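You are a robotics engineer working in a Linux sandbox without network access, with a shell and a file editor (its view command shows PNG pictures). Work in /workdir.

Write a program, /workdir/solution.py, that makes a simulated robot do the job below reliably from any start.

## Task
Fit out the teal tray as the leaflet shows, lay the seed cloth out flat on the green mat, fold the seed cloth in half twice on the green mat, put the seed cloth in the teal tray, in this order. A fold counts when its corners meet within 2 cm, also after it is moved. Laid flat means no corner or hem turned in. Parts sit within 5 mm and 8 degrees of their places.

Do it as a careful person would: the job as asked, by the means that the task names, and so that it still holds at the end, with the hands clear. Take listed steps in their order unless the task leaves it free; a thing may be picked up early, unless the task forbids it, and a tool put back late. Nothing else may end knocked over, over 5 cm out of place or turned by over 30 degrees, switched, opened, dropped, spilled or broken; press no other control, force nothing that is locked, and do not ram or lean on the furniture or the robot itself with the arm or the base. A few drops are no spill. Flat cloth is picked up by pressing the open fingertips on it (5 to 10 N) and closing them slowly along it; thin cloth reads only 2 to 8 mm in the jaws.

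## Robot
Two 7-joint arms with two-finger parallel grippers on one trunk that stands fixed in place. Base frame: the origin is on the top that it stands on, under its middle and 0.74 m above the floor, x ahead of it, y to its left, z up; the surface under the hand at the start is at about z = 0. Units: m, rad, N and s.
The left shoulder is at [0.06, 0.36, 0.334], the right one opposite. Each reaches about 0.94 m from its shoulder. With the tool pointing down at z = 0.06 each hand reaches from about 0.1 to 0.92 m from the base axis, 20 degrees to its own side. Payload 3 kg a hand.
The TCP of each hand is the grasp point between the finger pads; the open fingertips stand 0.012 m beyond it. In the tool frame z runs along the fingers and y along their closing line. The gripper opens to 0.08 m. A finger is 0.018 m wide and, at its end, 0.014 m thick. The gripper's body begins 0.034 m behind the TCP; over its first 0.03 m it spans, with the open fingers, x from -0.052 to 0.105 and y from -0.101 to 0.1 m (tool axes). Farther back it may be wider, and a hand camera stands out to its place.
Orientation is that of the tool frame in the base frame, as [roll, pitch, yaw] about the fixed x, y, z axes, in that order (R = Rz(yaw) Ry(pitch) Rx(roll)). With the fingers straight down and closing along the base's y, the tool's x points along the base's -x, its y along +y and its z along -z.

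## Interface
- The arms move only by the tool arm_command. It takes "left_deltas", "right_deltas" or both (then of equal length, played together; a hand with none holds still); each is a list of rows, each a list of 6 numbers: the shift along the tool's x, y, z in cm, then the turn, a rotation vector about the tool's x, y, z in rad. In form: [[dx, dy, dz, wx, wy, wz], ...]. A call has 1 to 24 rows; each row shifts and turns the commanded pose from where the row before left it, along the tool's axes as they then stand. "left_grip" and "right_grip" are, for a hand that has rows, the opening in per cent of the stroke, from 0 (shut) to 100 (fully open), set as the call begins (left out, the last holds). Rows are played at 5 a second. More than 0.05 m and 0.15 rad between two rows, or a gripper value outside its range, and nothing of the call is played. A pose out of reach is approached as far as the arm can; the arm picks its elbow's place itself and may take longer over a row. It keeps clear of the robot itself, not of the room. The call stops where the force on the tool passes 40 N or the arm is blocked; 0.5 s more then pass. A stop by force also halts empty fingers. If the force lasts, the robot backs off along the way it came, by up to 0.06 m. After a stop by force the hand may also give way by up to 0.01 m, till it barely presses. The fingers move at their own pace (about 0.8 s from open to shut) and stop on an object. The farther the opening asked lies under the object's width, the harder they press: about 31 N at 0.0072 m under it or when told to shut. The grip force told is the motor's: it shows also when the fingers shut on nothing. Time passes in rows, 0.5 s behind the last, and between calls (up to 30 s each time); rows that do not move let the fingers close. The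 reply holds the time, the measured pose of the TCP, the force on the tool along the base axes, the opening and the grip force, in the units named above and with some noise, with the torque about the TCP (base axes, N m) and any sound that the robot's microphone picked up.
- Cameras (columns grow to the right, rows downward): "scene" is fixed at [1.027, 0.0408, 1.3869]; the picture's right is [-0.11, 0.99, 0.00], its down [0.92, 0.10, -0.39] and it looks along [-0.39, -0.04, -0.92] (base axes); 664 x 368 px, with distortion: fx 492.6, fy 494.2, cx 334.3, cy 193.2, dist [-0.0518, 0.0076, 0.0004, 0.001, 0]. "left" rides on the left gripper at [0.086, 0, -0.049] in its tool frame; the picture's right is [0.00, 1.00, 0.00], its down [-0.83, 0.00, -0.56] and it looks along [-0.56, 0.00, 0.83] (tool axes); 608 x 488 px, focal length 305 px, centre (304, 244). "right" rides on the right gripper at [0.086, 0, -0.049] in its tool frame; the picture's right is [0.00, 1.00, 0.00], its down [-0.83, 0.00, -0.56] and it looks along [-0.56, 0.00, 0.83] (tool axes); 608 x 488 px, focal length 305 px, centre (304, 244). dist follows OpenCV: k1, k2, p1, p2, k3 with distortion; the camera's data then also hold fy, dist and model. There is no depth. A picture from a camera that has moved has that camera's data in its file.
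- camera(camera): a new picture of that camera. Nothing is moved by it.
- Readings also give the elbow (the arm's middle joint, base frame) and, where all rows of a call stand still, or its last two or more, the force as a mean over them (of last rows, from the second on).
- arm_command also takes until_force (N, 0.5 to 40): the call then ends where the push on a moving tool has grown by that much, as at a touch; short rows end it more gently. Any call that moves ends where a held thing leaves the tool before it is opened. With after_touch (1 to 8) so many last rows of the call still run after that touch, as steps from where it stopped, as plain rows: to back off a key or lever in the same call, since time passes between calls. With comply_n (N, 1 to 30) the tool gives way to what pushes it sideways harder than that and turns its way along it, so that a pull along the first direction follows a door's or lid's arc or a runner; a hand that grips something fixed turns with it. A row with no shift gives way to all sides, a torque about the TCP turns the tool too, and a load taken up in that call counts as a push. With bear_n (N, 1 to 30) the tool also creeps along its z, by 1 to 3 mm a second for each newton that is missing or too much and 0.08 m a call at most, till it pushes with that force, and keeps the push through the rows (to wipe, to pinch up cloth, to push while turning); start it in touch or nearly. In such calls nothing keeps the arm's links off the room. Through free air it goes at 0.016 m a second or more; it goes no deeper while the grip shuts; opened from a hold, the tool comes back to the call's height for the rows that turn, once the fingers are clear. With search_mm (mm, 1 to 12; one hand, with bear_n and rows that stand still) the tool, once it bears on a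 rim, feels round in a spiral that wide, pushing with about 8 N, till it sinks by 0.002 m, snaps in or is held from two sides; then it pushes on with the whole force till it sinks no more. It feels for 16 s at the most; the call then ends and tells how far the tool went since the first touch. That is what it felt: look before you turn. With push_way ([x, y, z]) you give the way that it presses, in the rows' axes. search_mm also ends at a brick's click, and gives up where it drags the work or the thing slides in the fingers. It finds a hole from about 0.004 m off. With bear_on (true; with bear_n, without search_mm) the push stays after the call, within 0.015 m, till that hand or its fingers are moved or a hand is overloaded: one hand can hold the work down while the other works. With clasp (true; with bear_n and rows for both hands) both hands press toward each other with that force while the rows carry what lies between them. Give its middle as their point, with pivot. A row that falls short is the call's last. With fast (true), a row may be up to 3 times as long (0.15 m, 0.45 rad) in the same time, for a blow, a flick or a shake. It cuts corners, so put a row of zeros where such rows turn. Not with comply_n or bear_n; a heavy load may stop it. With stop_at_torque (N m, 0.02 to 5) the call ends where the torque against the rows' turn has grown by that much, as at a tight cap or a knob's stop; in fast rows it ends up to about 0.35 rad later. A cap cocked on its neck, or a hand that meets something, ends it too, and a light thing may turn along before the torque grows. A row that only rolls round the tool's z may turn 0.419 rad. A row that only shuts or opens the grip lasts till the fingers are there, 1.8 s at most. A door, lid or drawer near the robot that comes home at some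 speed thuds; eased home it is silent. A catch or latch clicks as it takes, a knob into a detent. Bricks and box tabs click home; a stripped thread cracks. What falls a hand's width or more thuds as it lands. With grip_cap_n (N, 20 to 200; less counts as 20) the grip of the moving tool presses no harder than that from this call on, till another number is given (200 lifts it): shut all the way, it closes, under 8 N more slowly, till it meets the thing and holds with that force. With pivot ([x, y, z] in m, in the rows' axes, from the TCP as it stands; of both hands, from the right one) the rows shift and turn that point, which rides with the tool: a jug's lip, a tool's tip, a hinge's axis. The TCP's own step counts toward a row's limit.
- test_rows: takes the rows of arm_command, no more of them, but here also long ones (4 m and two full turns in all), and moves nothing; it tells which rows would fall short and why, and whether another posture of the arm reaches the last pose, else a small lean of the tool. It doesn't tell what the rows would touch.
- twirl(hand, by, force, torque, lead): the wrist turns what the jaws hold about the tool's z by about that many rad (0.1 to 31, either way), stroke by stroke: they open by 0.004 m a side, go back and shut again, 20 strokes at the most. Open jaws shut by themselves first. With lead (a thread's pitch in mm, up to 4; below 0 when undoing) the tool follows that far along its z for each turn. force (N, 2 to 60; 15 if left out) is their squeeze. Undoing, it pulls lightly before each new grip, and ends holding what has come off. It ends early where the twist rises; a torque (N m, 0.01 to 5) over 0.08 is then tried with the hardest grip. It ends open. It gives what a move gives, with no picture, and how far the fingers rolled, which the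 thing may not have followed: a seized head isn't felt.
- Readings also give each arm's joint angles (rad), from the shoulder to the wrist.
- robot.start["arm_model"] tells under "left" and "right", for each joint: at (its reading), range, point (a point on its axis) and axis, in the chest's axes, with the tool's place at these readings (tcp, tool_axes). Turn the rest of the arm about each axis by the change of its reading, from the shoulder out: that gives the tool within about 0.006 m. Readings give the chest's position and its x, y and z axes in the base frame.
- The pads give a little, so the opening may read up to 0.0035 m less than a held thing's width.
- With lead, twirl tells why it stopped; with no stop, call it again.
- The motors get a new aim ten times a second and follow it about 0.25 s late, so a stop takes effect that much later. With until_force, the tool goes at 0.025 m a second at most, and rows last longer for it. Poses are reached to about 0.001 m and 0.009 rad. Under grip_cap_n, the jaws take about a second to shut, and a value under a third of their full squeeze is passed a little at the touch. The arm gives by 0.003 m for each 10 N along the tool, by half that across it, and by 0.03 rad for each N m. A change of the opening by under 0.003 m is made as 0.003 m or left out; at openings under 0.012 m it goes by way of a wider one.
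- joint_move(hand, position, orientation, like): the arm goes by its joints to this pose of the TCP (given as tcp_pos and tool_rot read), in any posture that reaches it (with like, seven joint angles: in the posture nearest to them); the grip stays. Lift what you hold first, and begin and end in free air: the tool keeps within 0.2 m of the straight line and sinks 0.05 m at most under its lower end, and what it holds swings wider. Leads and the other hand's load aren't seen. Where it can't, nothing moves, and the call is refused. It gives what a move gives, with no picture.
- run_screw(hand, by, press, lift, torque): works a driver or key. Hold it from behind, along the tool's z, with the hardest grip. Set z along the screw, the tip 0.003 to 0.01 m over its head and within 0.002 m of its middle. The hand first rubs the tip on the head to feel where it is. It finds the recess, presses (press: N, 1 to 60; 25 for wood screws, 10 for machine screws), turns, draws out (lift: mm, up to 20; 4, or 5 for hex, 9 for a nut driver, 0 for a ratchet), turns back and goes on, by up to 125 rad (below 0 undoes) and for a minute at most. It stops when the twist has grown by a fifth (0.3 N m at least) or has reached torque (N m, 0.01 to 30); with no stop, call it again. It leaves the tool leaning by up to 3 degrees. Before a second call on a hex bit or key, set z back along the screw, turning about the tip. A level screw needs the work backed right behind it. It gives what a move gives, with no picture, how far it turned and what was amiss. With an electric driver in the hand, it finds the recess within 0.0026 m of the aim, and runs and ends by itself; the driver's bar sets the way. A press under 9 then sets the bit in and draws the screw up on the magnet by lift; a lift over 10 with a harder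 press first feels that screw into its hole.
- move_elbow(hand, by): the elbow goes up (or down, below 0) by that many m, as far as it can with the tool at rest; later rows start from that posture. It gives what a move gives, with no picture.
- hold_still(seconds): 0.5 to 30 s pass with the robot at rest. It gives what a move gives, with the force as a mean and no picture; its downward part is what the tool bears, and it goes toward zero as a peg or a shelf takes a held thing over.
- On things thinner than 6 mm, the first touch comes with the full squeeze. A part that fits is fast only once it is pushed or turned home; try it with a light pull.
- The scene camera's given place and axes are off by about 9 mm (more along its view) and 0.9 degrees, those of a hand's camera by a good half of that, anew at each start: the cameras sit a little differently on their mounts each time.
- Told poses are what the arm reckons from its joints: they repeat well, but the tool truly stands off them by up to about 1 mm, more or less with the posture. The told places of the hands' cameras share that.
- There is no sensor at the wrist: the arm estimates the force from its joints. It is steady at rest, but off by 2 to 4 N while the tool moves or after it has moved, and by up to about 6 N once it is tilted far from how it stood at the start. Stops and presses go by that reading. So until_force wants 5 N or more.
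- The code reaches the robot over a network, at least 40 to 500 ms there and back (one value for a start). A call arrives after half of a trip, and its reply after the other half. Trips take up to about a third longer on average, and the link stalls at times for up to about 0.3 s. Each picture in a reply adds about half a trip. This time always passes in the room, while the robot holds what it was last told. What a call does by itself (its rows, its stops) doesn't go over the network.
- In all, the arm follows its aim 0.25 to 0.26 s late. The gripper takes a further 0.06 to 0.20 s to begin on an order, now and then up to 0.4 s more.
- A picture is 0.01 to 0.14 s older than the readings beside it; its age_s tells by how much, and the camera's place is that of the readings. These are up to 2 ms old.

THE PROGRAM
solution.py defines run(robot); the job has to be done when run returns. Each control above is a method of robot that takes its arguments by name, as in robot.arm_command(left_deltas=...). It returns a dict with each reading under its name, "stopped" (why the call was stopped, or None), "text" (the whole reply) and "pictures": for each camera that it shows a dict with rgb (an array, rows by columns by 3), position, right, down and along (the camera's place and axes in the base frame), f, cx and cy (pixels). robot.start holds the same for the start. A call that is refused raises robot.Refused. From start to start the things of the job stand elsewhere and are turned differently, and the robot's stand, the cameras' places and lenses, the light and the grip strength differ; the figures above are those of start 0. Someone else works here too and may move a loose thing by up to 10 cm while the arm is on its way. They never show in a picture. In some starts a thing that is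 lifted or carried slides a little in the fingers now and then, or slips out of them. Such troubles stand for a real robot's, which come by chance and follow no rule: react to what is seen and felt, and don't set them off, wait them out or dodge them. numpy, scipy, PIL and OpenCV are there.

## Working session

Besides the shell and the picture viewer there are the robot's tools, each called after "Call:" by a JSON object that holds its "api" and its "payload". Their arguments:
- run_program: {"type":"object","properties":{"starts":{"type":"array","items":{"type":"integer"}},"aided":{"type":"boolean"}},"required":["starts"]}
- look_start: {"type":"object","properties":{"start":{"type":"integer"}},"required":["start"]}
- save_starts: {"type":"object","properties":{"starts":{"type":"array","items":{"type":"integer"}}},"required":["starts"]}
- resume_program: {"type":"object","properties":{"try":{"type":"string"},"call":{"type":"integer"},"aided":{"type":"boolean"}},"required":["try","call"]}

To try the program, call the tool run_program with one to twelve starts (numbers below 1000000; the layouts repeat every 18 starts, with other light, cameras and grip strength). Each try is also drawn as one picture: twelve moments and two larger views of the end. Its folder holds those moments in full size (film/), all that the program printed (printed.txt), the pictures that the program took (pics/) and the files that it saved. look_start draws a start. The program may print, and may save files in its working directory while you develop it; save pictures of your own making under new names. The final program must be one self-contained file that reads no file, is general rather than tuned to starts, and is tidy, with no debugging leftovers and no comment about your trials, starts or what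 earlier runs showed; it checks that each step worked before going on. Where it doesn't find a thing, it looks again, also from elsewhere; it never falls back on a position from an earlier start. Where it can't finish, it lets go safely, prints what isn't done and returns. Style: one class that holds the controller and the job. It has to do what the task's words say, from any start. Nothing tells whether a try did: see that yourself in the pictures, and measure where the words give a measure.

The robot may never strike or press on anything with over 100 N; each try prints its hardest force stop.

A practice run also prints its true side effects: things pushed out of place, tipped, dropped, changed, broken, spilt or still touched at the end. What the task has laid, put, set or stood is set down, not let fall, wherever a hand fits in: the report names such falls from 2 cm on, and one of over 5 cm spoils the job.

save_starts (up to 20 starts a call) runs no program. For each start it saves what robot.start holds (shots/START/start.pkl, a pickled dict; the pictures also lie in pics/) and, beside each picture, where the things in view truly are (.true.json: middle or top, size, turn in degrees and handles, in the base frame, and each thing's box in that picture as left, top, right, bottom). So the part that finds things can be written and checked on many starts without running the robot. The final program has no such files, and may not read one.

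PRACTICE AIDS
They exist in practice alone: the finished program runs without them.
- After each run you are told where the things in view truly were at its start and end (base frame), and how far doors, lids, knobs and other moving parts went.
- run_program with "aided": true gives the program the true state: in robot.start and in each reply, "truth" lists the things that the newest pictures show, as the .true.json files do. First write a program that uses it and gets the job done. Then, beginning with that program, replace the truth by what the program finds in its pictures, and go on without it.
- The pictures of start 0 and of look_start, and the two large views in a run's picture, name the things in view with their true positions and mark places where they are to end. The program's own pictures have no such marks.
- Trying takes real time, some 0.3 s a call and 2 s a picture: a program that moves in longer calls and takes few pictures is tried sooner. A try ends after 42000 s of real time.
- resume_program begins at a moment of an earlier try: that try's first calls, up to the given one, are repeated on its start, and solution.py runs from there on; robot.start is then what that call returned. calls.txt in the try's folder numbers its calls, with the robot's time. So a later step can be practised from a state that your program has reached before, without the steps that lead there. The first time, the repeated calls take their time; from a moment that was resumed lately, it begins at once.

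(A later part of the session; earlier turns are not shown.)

```bash
cd /workdir && cat src/f_parts.py && tail -20 src/e_class.py && cat dev/dbg.py dev/r_cloth.py dev/r_all.py dev/sum.sh dev/see.sh dev/ed.py dev/mont.py
```

```text
        self.leaflet = locate_leaflet([self.corrected(view) for view in views[2:4]], self.mat)

    def table(self, pitch=0.004):
        return table_grid((0.16, self.mat[1] - 0.64), (self.mat[0] + 0.27, self.mat[1] + 0.56), pitch)

    def seat(self, slot):
        return beside(self.tray, (0.0, slot), TRAY_FLOOR + LATH[2] / 2)

    def look_round(self, wider=0.0):
        """Find the tray, the board, the laths and the free part of the mat, from three sides."""
        self.rise(HANDS)
        views = []
        for x, aside, z, yaw, pitch in ((0.41, 0.38, 0.33, 0.4, -0.2), (0.5, 0.47, 0.33, 1.57, -0.15), (0.66, 0.25, 0.31, 2.8, -0.1)):
            self.move({hand: camera_pose((x, self.mat[1] + max(aside - wider, 0.25) * SIDE[hand]), z + wider / 2, -yaw * SIDE[hand], pitch)
                       for hand in HANDS}, opening=STROKE)
            views += [self.look(hand) for hand in HANDS]
            self.unwind()
        grid = self.table()
        allowed = np.ones(grid.shape[:2], np.float32)
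        if self.leaflet is not None:
            allowed[(grid @ self.leaflet.normal < self.leaflet.depth) & (np.abs(grid[..., 1] - self.mat[1]) < 0.24)] = 0
        self.tray = locate_tray(views[0::2], grid)
        self.board = locate_board(views[1::2], grid[:-15])
        self.laths = locate_laths(views, grid, allowed, [] if self.tray is None else [self.seat(slot) for slot in SLOTS])
        green = np.any([sample(mat_mask(view.rgb).astype(np.float32), project(view, at(grid, 0.0))) > 0.5 for view in views], 0)
        taken = (covered(grid - self.mat[:2], self.mat[2], np.full(2, self.mat[3] - 0.02), 0.004) > 0.5) & ~green
        self.clearance = 0.004 * cv2.distanceTransform((~taken).astype(np.uint8), cv2.DIST_L2, 3)
        PARTS(self)

    def see_tray(self, hand):
        """Find the tray afresh from above; returns the view."""
        for z in (0.27, 0.37, 0.3):
            self.travel(hand, camera_pose(beside(self.tray, (-0.06, 0.0), 0.0), z, self.tray[3], -0.25))
            view = self.look(hand)
            tray = locate_tray([view], self.table())
            if tray is not None:
                moved, self.tray = np.linalg.norm((tray - self.tray)[:2]), tray
                TRAYERR(self)
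                if moved < 0.02:
                    return view
        raise Trouble("the tray was not found")

    def tray_stayed(self, hand):
        """Whether the tray is still where it was seen."""
        tray, share = fit_tray([self.look(hand)], self.tray)
        NOTE('   stayed', np.round((tray - self.tray)[[0, 1, 3]] * 1000, 1), round(share, 2))
        ahead, aside = (tray - self.tray)[:2] @ turned(self.tray[3])[:2, :2]
        return share > 0.3 and abs(ahead) < 0.01 and abs(aside) < 0.004

    # ------------------------------------------------------------ moving rigid things

    def rise(self, hands):
        low = {hand: raised(self.aim[hand], SAFE_HEIGHT - self.aim[hand][2]) for hand in hands
               if self.aim[hand][2] < SAFE_HEIGHT - 0.03}
        if low:
            self.move(low, step=0.03)

    def travel(self, hand, goal):
        """Take one hand to a pose by a way that is clear of the table's things, and park the other."""
        other, start = OTHER[hand], self.aim[hand]
        holding = self.width(hand) < STROKE - 0.01 and self.state[hand + "_grasp_force"] > 5
        self.rise([other])
        parked = pose((0.5, self.mat[1] + SIDE[other] * 0.53 + 0.03), 0.38, -0.3 * SIDE[other])
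        if np.linalg.norm(self.aim[other] - parked) > 0.02:
            self.move({other: parked})
        ends = [raised(p, max(SAFE_HEIGHT - p[2], 0.0)) for p in (start, goal)]
        path = [ends[0], *(shifted(p, (max(0.46 - p[0], 0.0), 0.0)) for p in ends), ends[1], goal]
        if np.linalg.norm((goal - start)[:2]) < 0.12 and min(start[2], goal[2]) > 0.1:
            path = [goal]
        path = [p for p, before in zip(path, [start] + path) if np.linalg.norm(p - before) > 1e-4] or [goal]
        (self.carry if holding else self.move)({hand: path}, step=0.035, rest=1)
        if np.linalg.norm(self.aim[hand] - goal) > 0.004:
            self.move({hand: raised(self.aim[hand], max(0.2 - self.aim[hand][2], 0.0))})
            self.unwind()
            self.move({hand: [ends[1], goal]}, step=0.025, rest=1)
        if np.linalg.norm(self.aim[hand] - goal) > 0.004:
            raise Trouble("the " + hand + " hand could not get to its place")

    def lower(self, hand, goal, clear):
        """Bring a hand down to a pose, feeling its way over the last stretch; returns by how much it fell short."""
        if self.aim[hand][2] > goal[2] + clear + 0.002 and self.move({hand: raised(goal, clear)}, step=0.02):
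            return clear
        for _ in range(4):
            before = self.measured(hand)[2]
            self.move({hand: goal}, step=0.004, until_force=7)
            if self.measured(hand)[2] - goal[2] < 0.006 or before - self.measured(hand)[2] < 0.003:
                break
        LOG('lowered', self, [hand])
        return self.measured(hand)[2] - goal[2]

    def release(self, hand, opening):
        self.stay([hand], 1, opening=opening)
        self.move({hand: shifted(raised(self.aim[hand], 0.06), -0.06 * tool_axes(self.aim[hand])[:2, 2])}, step=0.02)

    # ------------------------------------------------------------ the laths

    def lath_grips(self, hand, lath, offsets):
        """The ways in which a hand can take a lath, the best first; an offset puts its middle ahead of the fingers."""
        grips, boxes = [], self.boxes(lath)
        jaws = ((0.046, 0.0), (0.039, 0.0), (0.032, 0.0), (0.036, 0.005), (0.036, -0.005))
        for turns, offset, (opening, aside) in product(range(-2, 3), offsets, jaws):
            place = pose(lath, lath[2], lath[3] + turns * np.pi, lath[4] * (-1) ** turns)
            p = bringing(pose((offset, aside), 0.0, 0.0), place)
            if not in_reach(hand, p):
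                continue
            tips = finger_points(p, opening)
            floor = max([0.001] + [size[2] for box, size in boxes if beyond_box(tips, box, size).min() < 0.0025])
            depth = min(p[2] - floor - 0.0015, 0.003)
            bite = depth + (0.006 if abs(lath[5]) < 0.25 else 0.003 if abs(lath[5]) < 1.0 else 0.009)
            p[2] += TIP - depth
            missed = sum(np.linalg.norm((miss - p)[:2]) < 0.012 for miss in self.misses)
            if self.room_at(p, skip=lath) > 0.008 and self.room_at(raised(p, 0.1), STROKE) > 0.008 and bite > -0.001:
                worth = 100 * bite + 10 * opening - 20 * abs(aside) - 2 * abs(offset) - 0.05 * abs(p[3] + SIDE[hand] * 0.9) - 0.4 * missed
                grips.append(SimpleNamespace(pose=p, opening=opening, bite=bite, worth=worth,
                                             held=pose((offset, 0.0), depth - TIP, 0.0)))
        return sorted(grips, key=lambda grip: -grip.worth)

    def seating_grips(self, lath):
        """The grips with which the left hand can put a lath straight into the tray."""
        grips = self.lath_grips("left", lath, (0.04,)) if abs(lath[5]) < 0.3 and abs(lath[4]) < 0.04 else []
        return [grip for grip in grips if grip.bite > 0.007 and np.linalg.norm(grip.pose[:2] - shoulder("left")) < 0.75]

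    def take_lath(self, hand, lath, grip):
        """Take a lath, after a last look at it from just above."""
        self.move({hand: self.aim[hand]}, opening=STROKE)
        self.travel(hand, raised(grip.pose, 0.1))
        view = self.look(hand)
        now, share = fit_lath([view], [yellowness(view)], lath, [0.01, 0.01, FIXED, 0.05, FIXED, FIXED], (16, 8, 4, 2))
        NOTE('   hover', hand, np.round((now - lath)[[0, 1, 3]] * 1000, 1), round(share, 2), 'bite %.1f open %.0f s %.0f' % (grip.bite * 1000, grip.opening * 1000, grip.held[0] * 1000))
        if share < 0.25 or np.linalg.norm((now - lath)[:2]) > 0.025:
            raise Trouble("the lath is no longer where it was seen")
        goal = shifted(grip.pose, now - lath) + [0, 0, 0, now[3] - lath[3], 0, 0]
        goal[:2] += (turned(now[3] - lath[3]) - np.eye(3))[:2, :2] @ (grip.pose - lath)[:2]
        self.stay([hand], 1, opening=grip.opening)
        short = self.lower(hand, goal, 0.025)
        if short < grip.bite - 0.0015:
            self.stay([hand], 1, opening=0.0)
            LOG('shut', self, [hand])
            self.move({hand: raised(self.aim[hand], 0.008)}, step=0.004)
            if 0.008 < self.width(hand) < 0.029:
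                self.laths = [other for other in self.laths if other is not lath]
                self.carry({hand: raised(self.aim[hand], 0.06)}, step=0.02)
                LOG('lifted', self, [hand])
                return grip.held - [0, 0, max(short, 0.0), 0, 0, 0]
        self.misses.append(grip.pose)
        self.release(hand, grip.opening)
        raise Trouble("a lath could not be taken")

    def free_place(self, hand, held):
        """Where on the mat a hand can lay its lath for the left hand."""
        places = np.array([pose(self.mat[:2] + [x, y], LATH[2] / 2, yaw)
                           for x, y, yaw in product(*[np.arange(-0.165, 0.17, 0.015)] * 2, np.pi / 4 * np.arange(-4, 5))])
        along, across = (places[:, None, :2] + np.linspace(-0.109, 0.109, 9)[:, None] * way(places[:, 3] + turn).T[:, None]
                         for turn in (0.0, np.pi / 2))
        own, hands = (sample(self.clearance, (spots - self.table()[0, 0])[..., ::-1] / 0.004, 1.0) for spots in (along, across))
        worth = (np.minimum(own.min(1), 0.07) + 0.01 * np.minimum(hands / 0.02, 1).sum(1)
                 - 0.003 * np.abs(places[:, 3] - self.aim[hand][3]) - 0.1 * np.abs(places[:, 1] - self.mat[1] - 0.08))
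        for k in np.argsort(-worth):
            if (own[k].min() < 0.02 or np.abs(along[k] - self.mat[:2]).max() > self.mat[3] / 2 - 0.03
                    or any(beyond_box(along[k], box, size).min() < 0.05 for box, size in self.boxes())):
                continue
            p = bringing(held, places[k])
            if in_reach(hand, p) and self.room_at(p) > 0.003 and self.seating_grips(places[k]):
                return places[k]
        raise Trouble("there is no room on the mat for a lath")

    def lay_lath(self, hand, held):
        """Lay a held lath flat on the mat; returns its place. One that is held on edge is then tipped over."""
        place = self.free_place(hand, held)
        goal = bringing(held, place)
        NOTE('   stage', np.round(place, 3), np.round(goal, 3))
        if self.width(hand) > 0.017:
            self.travel(hand, raised(goal, 0.1))
            self.lower(hand, raised(goal, -0.002), 0.018)
        else:
            side = left_of(way(goal[3])) * np.sign(cross(way(goal[3]), self.mat[:2] - goal[:2]) or 1.0)
            goal = shifted(goal, -0.018 * side)
            self.travel(hand, raised(goal, 0.1))
            self.lower(hand, raised(goal, 0.004), 0.018)
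            self.stay([hand], 1, opening=0.05)
            start = pose(goal, TIP + 0.018, goal[3])
            self.move({hand: [start, shifted(start, 0.036 * side)]}, step=0.006, rest=1)
        self.release(hand, 0.05)
        return place

    def lath_in_hand(self, hand, held):
        """How a lath lies in a hand, seen against the mat, or None if its end is out of sight."""
        self.carry({hand: shifted(self.aim[hand], -0.2 * left_of(way(self.tray[3])))}, rest=1)
        view = seen_from_hand(self.look(hand), self.measured(hand))
        image = yellowness(view)
        points = np.linspace([-0.095, 0, 0], [-0.03, 0, 0], 131) + [0, 0, held[2]]
        yellow = sample(image, project(view, points)[None])[0] > 0.3
        if yellow[:12].any() or not yellow.any():
            return None
        guess = held + [points[yellow.argmax(), 0] + LATH[0] / 2 - held[0], 0, 0, 0, 0, 0]
        now, share = fit_lath([view], [image], guess, [0.01, 0.001, 0.002, FIXED, 0.05, FIXED], (24, 10, 5, 3), LATH - [0.001, 0.0013, 0.001])
        NOTE('   in hand', np.round(now * 1000, 1), round(share, 2), round(held[2] * 1000, 1))
        return now * [1, 0, 1, 0, 1, 0] if share > 0.4 else None

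    def seat_lath(self, held, slot):
        """Lower the left hand's lath into a slot."""
        hand = "left"
        for _ in range(3):
            self.see_tray(hand)
            now = self.lath_in_hand(hand, held)
            if now is None:
                break
            goal = bringing(now, self.seat(slot))
            self.carry({hand: [raised(goal, 0.12), raised(goal, 0.07)]}, step=0.03, rest=1)
            if self.tray_stayed(hand):
                short = self.lower(hand, raised(goal, -0.003), 0.04) - 0.003
                NOTE('   short %.1f' % (short * 1000))
                if short < 0.005 and self.holds(hand):
                    self.release(hand, 0.031)
                    return
            self.carry({hand: raised(self.aim[hand], 0.05)}, step=0.02)
        self.lay_lath(hand, held)

    def bring_lath(self, loose, slot):
        """Bring the handiest of the loose laths into a slot, by way of the mat if need be."""
        direct = [(grip.worth, lath, grip) for lath in loose for grip in self.seating_grips(lath)[:1]]
        if not direct:
            options = [(grip.worth - 2 * np.linalg.norm(lath[:2] - self.mat[:2]) - np.linalg.norm(lath[:2] - shoulder(hand)), hand, lath, grip)
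                       for lath in loose for hand in HANDS for grip in self.lath_grips(hand, lath, np.arange(-0.09, 0.091, 0.015))[:1]]
            if not options:
                raise Trouble("no loose lath can be reached")
            _, hand, lath, grip = max(options, key=lambda option: option[0])
            lath = self.lay_lath(hand, self.take_lath(hand, lath, grip))
            direct = [(0.0, lath, self.seating_grips(lath)[0])]
        _, lath, grip = max(direct, key=lambda option: option[0])
        held = self.take_lath("left", lath, grip)
        if self.width("left") > 0.019:
            self.seat_lath(held, slot)
        else:
            self.lay_lath("left", held)

    def fit_laths(self):
        """Fill the tray's four slots."""
        failures = 0
        for _ in range(ROUNDS):
            self.look_round(0.07 * (failures % 3))
            try:
                if self.tray is None:
                    raise Trouble("the tray was not found")
                self.label = None if self.board is None else beside(self.board, HOLDER, BOARD[2] + PLATE_HEIGHT)
                slots = [slot_of(lath, self.tray) for lath in self.laths]
                empty = [slot for slot in SLOTS if slot not in slots]
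                if not empty:
                    return
                self.bring_lath([lath for lath, slot in zip(self.laths, slots) if slot is None], empty[0])
                failures = 0
            except Trouble as trouble:
                NOTE('TROUBLE', trouble)
                failures += 1
                if failures > GIVE_UP: raise
        raise Trouble("the laths are not all in their slots")

    # ------------------------------------------------------------ the label

    def see_label(self, hand, label, lean, height):
        """Look from above at a label that should stand at a place; returns where it stands, or None."""
        self.travel(hand, raised(pose(label, label[2], label[3], lean), height))
        place, share = fit_label(self.look(hand), label, [0.006, 0.006, FIXED, 0.05, FIXED, FIXED], 0.034)
        NOTE('   label', np.round(place * 1000, 1), round(share, 2), [(t['centre'], t['yaw'], t['tilt']) for t in TRUE(self, 'white seed label')])
        return place if share > 0.5 else None

    def take_label(self, hand, lean):
        """Take the label by the edges of its plate; returns its place in the hand."""
        self.move({hand: self.aim[hand]}, opening=STROKE)
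        for height in (0.09, 0.05):
            place = self.see_label(hand, self.label, lean, height)
            if place is None:
                raise Trouble("the label was not found")
            self.label = place
        held = pose((0.0, 0.0), -0.004, 0.0, lean)
        if self.lower(hand, bringing(held, place), 0.03) < 0.005:
            self.stay([hand], 1, opening=0.0)
            LOG('shut', self, [hand])
            if abs(self.width(hand) - PLATE[1]) < 0.006:
                self.label = None
                self.carry({hand: raised(self.aim[hand], 0.035)}, step=0.008)
                return held
        self.release(hand, STROKE)
        raise Trouble("the label could not be taken")

    def seat_label(self, hand, held):
        """Lower a held label into the tray's pocket."""
        for _ in range(5):
            self.see_tray(hand)
            seat = beside(self.tray, POCKET, POCKET_FLOOR + PLATE_HEIGHT)
            self.carry({hand: [raised(bringing(held, seat), z) for z in (0.09, 0.042)]}, step=0.025, rest=1)
            view = self.look(hand)
            now, share = fit_label(seen_from_hand(view, self.measured(hand)), held, [0.002, 0.001, 0.002, 0.05, 0.1, 0.02], 0.0)
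            pocket = locate_pocket(view, self.tray)
            NOTE('   in hand', np.round(now * 1000, 1).tolist(), round(share, 2), None if pocket is None else np.round((pocket - seat[:2]) * 1000, 1))
            held = now if share > 0.5 else held
            if pocket is not None:
                seat[:2] = pocket
                goal = bringing(held, seat)
                self.carry({hand: raised(goal, 0.032)}, step=0.005, rest=1)
                if self.lower(hand, raised(goal, -0.005), 0.04) > 0.012:
                    self.stay([hand], 3, bear_n=12, search_mm=4, push_way=(-UP @ tool_axes(goal)).tolist())
                    LOG('searched', self, [hand])
                    self.lower(hand, pose(self.aim[hand], goal[2] - 0.005, *goal[3:]), 0.04)
                NOTE('   short %.1f' % ((self.measured(hand)[2] - goal[2]) * 1000))
                if abs(self.measured(hand)[2] - goal[2]) < 0.0042 and self.holds(hand):
                    self.release(hand, 0.07)
                    self.label = seat
                    return
            self.carry({hand: raised(self.aim[hand], 0.04)}, step=0.01)
        raise Trouble("the label would not go into the pocket")

    def fit_label(self):
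        pocket = beside(self.tray, POCKET, 0.0)
        options = [(max(abs(np.linalg.norm(arm_of(hand, pose(p, 0.0, p[3], lean))) - 0.54) for p in (pocket, self.label))
                    + 0.1 * abs(lean), hand, lean) for hand in HANDS for lean in (-0.2, -0.1, 0.0, 0.1, 0.2)]
        _, hand, lean = min(options)
        NOTE('   label by', hand, lean)
        self.seat_label(hand, self.take_label(hand, lean))
        self.see_label(hand, self.label, lean, 0.08)

            aside = np.abs(points[:, 1] - self.mat[1]) - 0.28
            rooms.append(np.max([0.9 * ahead, aside, points[:, 2] - 0.27], 0).min())
        rooms += [np.maximum(beyond_box(points, place, size), points[:, 2] - size[2]).min() for place, size in self.boxes(skip)]
        return min(rooms)

    # ------------------------------------------------------------ finding the way about

    def survey(self):
        """Find the mat, and calibrate both cameras on its edges."""
        self.move({hand: camera_pose((0.44, 0.24 * SIDE[hand]), 0.40, 0.0, -0.3) for hand in HANDS}, opening=STROKE)
        views = [self.look(hand) for hand in HANDS]
        mat = locate_mat(views)
        if mat is None:
            raise Trouble("the green mat was not found")
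        for ahead, aside, z, yaw in ((0.0, 0.26, 0.27, 1.57), (0.15, 0.2, 0.32, 2.6)):
            self.move({hand: camera_pose(mat[:2] + [ahead, aside * SIDE[hand]], z, -yaw * SIDE[hand], -0.1)
                       for hand in HANDS})
            views += [self.look(hand) for hand in HANDS]
        self.gains, self.mounts, self.mat, share = calibrate(views, mat)


import pickle, time
_T0 = time.time()
_N = [0]
def LOG(tag, job, hands=HANDS):
    s = job.state
    print('%6.1f %-9s' % (s['time'], tag), *['%s %s F%s w%.1f g%.0f |' % (h[0], np.round(np.array(s[h + '_tcp_pos']) * 1000).astype(int), np.round(job.force(h)).astype(int), job.width(h) * 1000, s[h + '_grasp_force']) for h in hands], (s['stopped'] or '')[:110], 'rt%d' % (time.time() - _T0), file=open('log.txt', 'a'))
GIVE_UP = 3; ROUNDS = 12; PASSES = 10
def NOTE(*a, **k):
    print(*a, file=open('log.txt', 'a'), **k)
_move = SproutingTrayJob.move
def move(self, paths, **k):
    goal = {h: np.atleast_2d(p)[-1].copy() for h, p in paths.items()}
    r = _move(self, paths, **k)
    if r and 'limit' in r: NOTE('FORCE', k, self.state['text'][:900].replace('\n', ' | '))
    for h in paths:
        off = np.linalg.norm((self.measured(h) - goal[h])[:3])
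        if (r or off > 0.008) and 'until_force' not in k and 'bear_n' not in k:
            NOTE('%6.1f SHORT' % self.state['time'], h, np.round(goal[h], 3), 'off %.0f' % (off * 1000), np.round(self.state[h + '_joint angles'], 2), self.state[h + '_elbow'], (r or '')[:150])
    return r
SproutingTrayJob.move = move
_unw = SproutingTrayJob.unwind
def unwind(self):
    e = {h: np.array(self.state[h + '_joint angles']) for h in HANDS}
    _unw(self)
    for h in HANDS:
        if abs(e[h][2]) > 0.55: NOTE('   unwind', h, np.round(e[h], 2), np.round(self.state[h + '_joint angles'], 2), np.round(1000 * (self.measured(h) - self.aim[h])))
SproutingTrayJob.unwind = unwind
_look = SproutingTrayJob.look
def look(self, hand):
    cam = self.robot.camera
    class R:
        def camera(_, camera):
            r = cam(camera=camera); self._truth = r.get('truth'); return r
    robot, self.robot = self.robot, R()
    try: v = _look(self, hand)
    finally: self.robot = robot
    self._views = getattr(self, '_views', [])[-3:] + [v]
    return v
SproutingTrayJob.look = look
def TRUE(job, name='seed cloth'):
    return [t for t in (getattr(job, '_truth', None) or []) if t['name'] == name]
def SHOW(job, edge, poses={}, text='', dy=0):
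    _N[0] += 1
    lo = job.mat[:2] - [0.23, 0.25 - dy]
    grid = table_grid(lo, job.mat[:2] + [0.23, 0.25 + dy], 0.001)
    a, b = [sample(v.rgb, project(v, at(grid, 0.002))) for v in job._views[-2:]]
    im = np.clip(np.where(grid[..., 1:] > job.mat[1], a, b), 0, 255).astype(np.uint8)
    px = lambda p: (int(round((p[1] - lo[1]) * 1000)), int(round((p[0] - lo[0]) * 1000)))
    if edge is not None:
        for p in edge[::2]: cv2.circle(im, px(p), 0, (0, 0, 255), -1)
        for t in cloth_tips(edge):
            cv2.putText(im, '%d %.1f' % (t.angle, t.corner), px(t.point), 0, 0.4, (0, 0, 160), 1)
        text += ' area %.2f' % (area_of(edge) / CLOTH ** 2)
        sh = shape_of(edge); NOTE('   shape', np.round(sh.sides * 1000), 'blunt %.0f dent %.0f bulge %.0f' % (sh.bluntest, sh.dent * 1000, sh.bulge * 1000))
    for h, p in poses.items():
        d = tool_axes(p)[:2, 1] * 0.022
        cv2.line(im, px(p[:2] - d), px(p[:2] + d), (255, 0, 0) if h == 'left' else (255, 0, 255), 2)
        cv2.line(im, px(p[:2]), px(p[:2] + tool_axes(p)[:2, 0] * 0.05), (255, 0, 0) if h == 'left' else (255, 0, 255), 1)
    tr = TRUE(job)
    for t in tr:
        for k, c in enumerate(t['own_corners']): cv2.circle(im, px(c), 4, (255, 120, 0), 2)
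        text += ' open %.2f' % t['lies_open']
        c = np.array(t['own_corners'])
        NOTE('   corners', np.round(c * 1000).astype(int).tolist(), 'sides', np.round(np.linalg.norm(c - np.roll(c, 1, 0), axis=1) * 1000), t['lies_open'], t['top_z'])
    cv2.putText(im, '%d %s' % (_N[0], text), (3, 452), 0, 0.7, (255, 255, 0), 2)
    cv2.imwrite('show_%02d.png' % _N[0], im[..., ::-1])
    pickle.dump(dict(edge=edge, truth=tr, mat=job.mat, leaflet=job.leaflet, gains=job.gains, mounts=job.mounts, tray=job.tray, board=job.board, laths=job.laths, label=job.label, poses=poses, aim=job.aim), open('show_%02d.pkl' % _N[0], 'wb'))
    NOTE('show', _N[0], text)
def RESUME(robot):
    import base64
    d = pickle.loads(base64.b64decode(_STATE))
    job = SproutingTrayJob.__new__(SproutingTrayJob)
    st = robot.hold_still(seconds=0.5)
    job.__init__(SimpleNamespace(start=st)); job.robot = robot
    for k in ('mat', 'leaflet', 'gains', 'mounts', 'tray', 'aim', 'board', 'laths', 'label'):
        if k in d: setattr(job, k, d[k])
    job.aim = {h: job.measured(h) for h in HANDS}
    job._truth = d['truth']
    if job.tray is not None and len(job.tray) == 3: job.tray = pose(job.tray, 0.0155, job.tray[2])
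    return job
_S = [0]
def SNAP(job, tag, cams=HANDS):
    _S[0] += 1
    ims = []
    for c in cams:
        r = job.robot.camera(camera=c)
        if r.get('truth'): job._truth = r['truth']
        im = np.array(r['pictures'][c]['rgb'])
        im = im[130:450, 104:504] if c != 'scene' else cv2.resize(im, (577, 320))
        ims.append(im)
    im = np.ascontiguousarray(np.hstack(ims)[..., ::-1])
    cv2.putText(im, '%d %s' % (_S[0], tag), (3, 310), 0, 0.6, (0, 0, 255), 2)
    cv2.imwrite('snap_%02d.png' % _S[0], im)
    for t in TRUE(job): NOTE('   snap', _S[0], tag, np.round(np.array(t['own_corners']) * 1000).astype(int).tolist(), t['lies_open'], t['top_z'])
def CORNERS(job):
    return np.array(TRUE(job)[0]['own_corners'])[:, :2]
def TRUE_TRAY(job):
    for st in (job._truth or []), (job.robot.start.get('truth') or []):
        for t in st:
            if t['name'] == 'teal tray' and 'centre' in t:
                yaw = np.radians(t['yaw'] - 90); job.tray = pose(np.array(t['centre'][:2]) + 0.007 * way(yaw), 0.0155, yaw); return
def TRAYERR(job):
    tt = [t for t in TRUE(job, 'teal tray') if 'top' in t]
    NOTE('   tray', np.round(job.tray[:2] * 1000, 1), '%.1f' % np.degrees(job.tray[3]), *[(t['top'], t['yaw']) for t in tt])
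def PARTS(job):
    NOTE('%6.1f round' % job.state['time'], 'board', None if job.board is None else np.round(job.board[:4], 3), 'rt%d' % (time.time() - _T0))
    if job.tray is not None: TRAYERR(job)
    for l in job.laths: NOTE('     lath', np.round(l[:3] * 1000), np.round(np.degrees(l[3:])), None if job.tray is None else slot_of(l, job.tray))
def CN(job, tag, ahead=0.0, look=True):
    if look: job.look('left')
    for t in TRUE(job):
        c = np.array(t['own_corners']); d = np.linalg.norm(c[:, None] - c, axis=-1)[np.triu_indices(4, 1)]
        NOTE('   CN', tag, str(np.round(c * 1000).astype(int).tolist()).replace(' ', ''), 'pairs %.0f %.0f all %.0f' % (*np.sort(d)[:2] * 1000, d.max() * 1000), t['top_z'])

def run(robot):
    job = SproutingTrayJob(robot)
    job.survey(); TRUE_TRAY(job)
    try:
        edge = job.lay_flat()
        for args in ((0.0, {h: SIDE[h] * (CLOTH / 2 - 0.02) for h in HANDS}, 1, job.mat[:2] + [0.085, 0.0]), (np.pi / 2, {'left': 0.01}, 2, None)):
            for _ in range(2):
                ok = job.fold(edge, *args)
                edge = job.see_cloth(); CN(job, 'FOLDED', 0, False)
                if ok: break
        SHOW(job, edge, {}, 'stack')
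        job.see_tray('left')
        job.stow(edge)
        job.move({'left': camera_pose(job.tray[:2] + [0, 0.12], 0.3, -np.pi / 2)}, opening=STROKE)
        CN(job, 'END', np.pi / 2); job._views = job._views[-1:] * 2; SHOW(job, None, {}, 'end', 0.25)
    except Trouble as e:
        print(e); NOTE('TROUBLE', e)

def run(robot):
    job = SproutingTrayJob(robot)
    job.survey()
    try:
        job.fit_laths()
        NOTE('LATHS DONE')
        job.fit_label()
    except Trouble as e:
        print(e); NOTE('TROUBLE', e)
        job.stay(HANDS, 1, opening=STROKE); job.rise(HANDS)
    try:
        job.misses = []
        job.rise(HANDS)
        edge = job.lay_flat()
        for fold in FOLDS:
            job.fold(edge, fold)
            edge = job.see_cloth(); CN(job, 'FOLDED', fold.facing + np.pi / 4, False)
        SHOW(job, edge, {}, 'stack')
        job.see_tray('left')
        job.stow(edge, 0.0)
        job.move({'left': camera_pose(job.tray[:2] + [0, 0.12], 0.3, -np.pi / 2)}, opening=STROKE)
        CN(job, 'END', np.pi / 2); job._views = job._views[-1:] * 2; SHOW(job, None, {}, 'end', 0.25)
    except Trouble as e:
        print(e); NOTE('TROUBLE', e)
#!/bin/bash
cd /workdir; n=${1:-$(ls -d runs/* | tail -1 | sed 's/runs.//; s/_.*//')}
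for d in runs/${n}_*; do echo "== $d: $(grep '^show' $d/log.txt | sed 's/show [0-9]* //; s/ *area / /; s/ open.*//' | tr '\n' ' ')"; grep -E 'TROUBLE|CN (FOLDED|END|spine|turned)|slip ' $d/log.txt | cut -c1-150; done
#!/bin/bash
cd /workdir; date; d=$(ls -d runs/* | tail -1); echo $d; grep -v -E '^   (snap|corners)' $d/log.txt | cut -c1-200; python3 dev/mont.py v/a.png ${1:-3} ${2:-0.55} $d/snap_*.png; python3 dev/mont.py v/b.png 3 0.8 $d/show_*.png
python3 - <<'Q'
import cv2,numpy as np
a=cv2.imread('/workdir/v/a.png');b=cv2.imread('/workdir/v/b.png')
w=max(a.shape[1],b.shape[1]); P=lambda i:np.pad(i,((0,0),(0,w-i.shape[1]),(0,0)))
cv2.imwrite('/workdir/v/a.png',np.vstack([P(a),P(b)]))
Q
def sub(f, a, b):
    s = open(f).read(); assert s.count(a) == 1, (f, a, s.count(a)); open(f, 'w').write(s.replace(a, b))
def between(f, a, b, new):
    s = open(f).read(); assert s.count(a) == 1, (f, a, s.count(a)); i = s.index(a); j = len(s) if b is None else s.index(b, i + 1)
    open(f, 'w').write(s[:i] + new + s[j:])
A, B, C, D, E, F, G = ['/workdir/src/' + n + '.py' for n in ('a_head', 'b_vision', 'c_parts_vision', 'd_cloth_vision', 'e_class', 'f_parts', 'g_cloth')]
DBG = '/workdir/dev/dbg.py'
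import sys,cv2,numpy as np
out=sys.argv[1]; cols=int(sys.argv[2]); sc=float(sys.argv[3])
ims=[]
for f in sys.argv[4:]:
    i=cv2.imread(f)
    i=cv2.resize(i,None,fx=sc,fy=sc,interpolation=cv2.INTER_CUBIC if sc>1 else cv2.INTER_AREA)
    cv2.putText(i,'/'.join(f.split('/')[-3:]).replace('/pics','').replace('.png',''),(3,14),0,0.5,(0,0,255),1)
    ims.append(i)
H=max(i.shape[0] for i in ims);W=max(i.shape[1] for i in ims)
rows=(len(ims)+cols-1)//cols
M=np.zeros((rows*H,cols*W,3),np.uint8)
for k,i in enumerate(ims): M[k//cols*H:k//cols*H+i.shape[0],k%cols*W:k%cols*W+i.shape[1]]=i
cv2.imwrite(out,M)
```

Call:
{"api": "run_program", "payload": {"starts": [2]}}

```text
start 2: the program ran to its end; ended at 201 s after 102 calls; force stops 20, the hardest at 118 N; side effects: none; picture: runs/045_start2/film.png
truly, at the start (base frame, m): teal tray middle [0.536, 0.38, 0.016], turned 88.0 degrees; bamboo lath middle [0.459, -0.391, 0.006], turned -82.0 degrees; bamboo lath middle [0.56, -0.287, 0.022], turned 90.0 degrees; bamboo lath middle [0.56, -0.233, 0.022], turned 90.0 degrees; bamboo lath middle [0.537, -0.169, 0.022], turned -90.0 degrees; white seed label middle [0.391, -0.23, 0.049], turned 90.0 degrees; seed cloth middle [0.506, 0.066, 0.024], its own corners [[0.611, 0.073, 0.005], [0.519, 0.092, 0.001], [0.425, 0.088, 0.001], [0.503, 0.024, 0.001]], 16% lying open; green mat top [0.51, 0.055, 0.0], turned 90.0 degrees; teal tray top [0.542, 0.38, 0.016], turned 88.0 degrees; parts board middle [0.53, -0.26, 0.014], turned 90.0 degrees
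truly, at the end (base frame, m): teal tray middle [0.536, 0.38, 0.016], turned 88.0 degrees; bamboo lath middle [0.459, -0.391, 0.006], turned -82.0 degrees; bamboo lath middle [0.56, -0.287, 0.022], turned 90.0 degrees; bamboo lath middle [0.56, -0.233, 0.022], turned 90.0 degrees; bamboo lath middle [0.537, -0.169, 0.022], turned -90.0 degrees; white seed label middle [0.391, -0.23, 0.049], turned 90.0 degrees; seed cloth middle [0.506, 0.066, 0.024], its own corners [[0.611, 0.073, 0.005], [0.519, 0.092, 0.001], [0.425, 0.088, 0.001], [0.503, 0.024, 0.001]], 16% lying open; green mat top [0.51, 0.055, 0.0], turned 90.0 degrees; teal tray top [0.542, 0.38, 0.016], turned 88.0 degrees; leaflet middle [0.196, 0.024, 0.133], turned 84.0 degrees; parts board middle [0.53, -0.26, 0.014], turned 90.0 degrees
```

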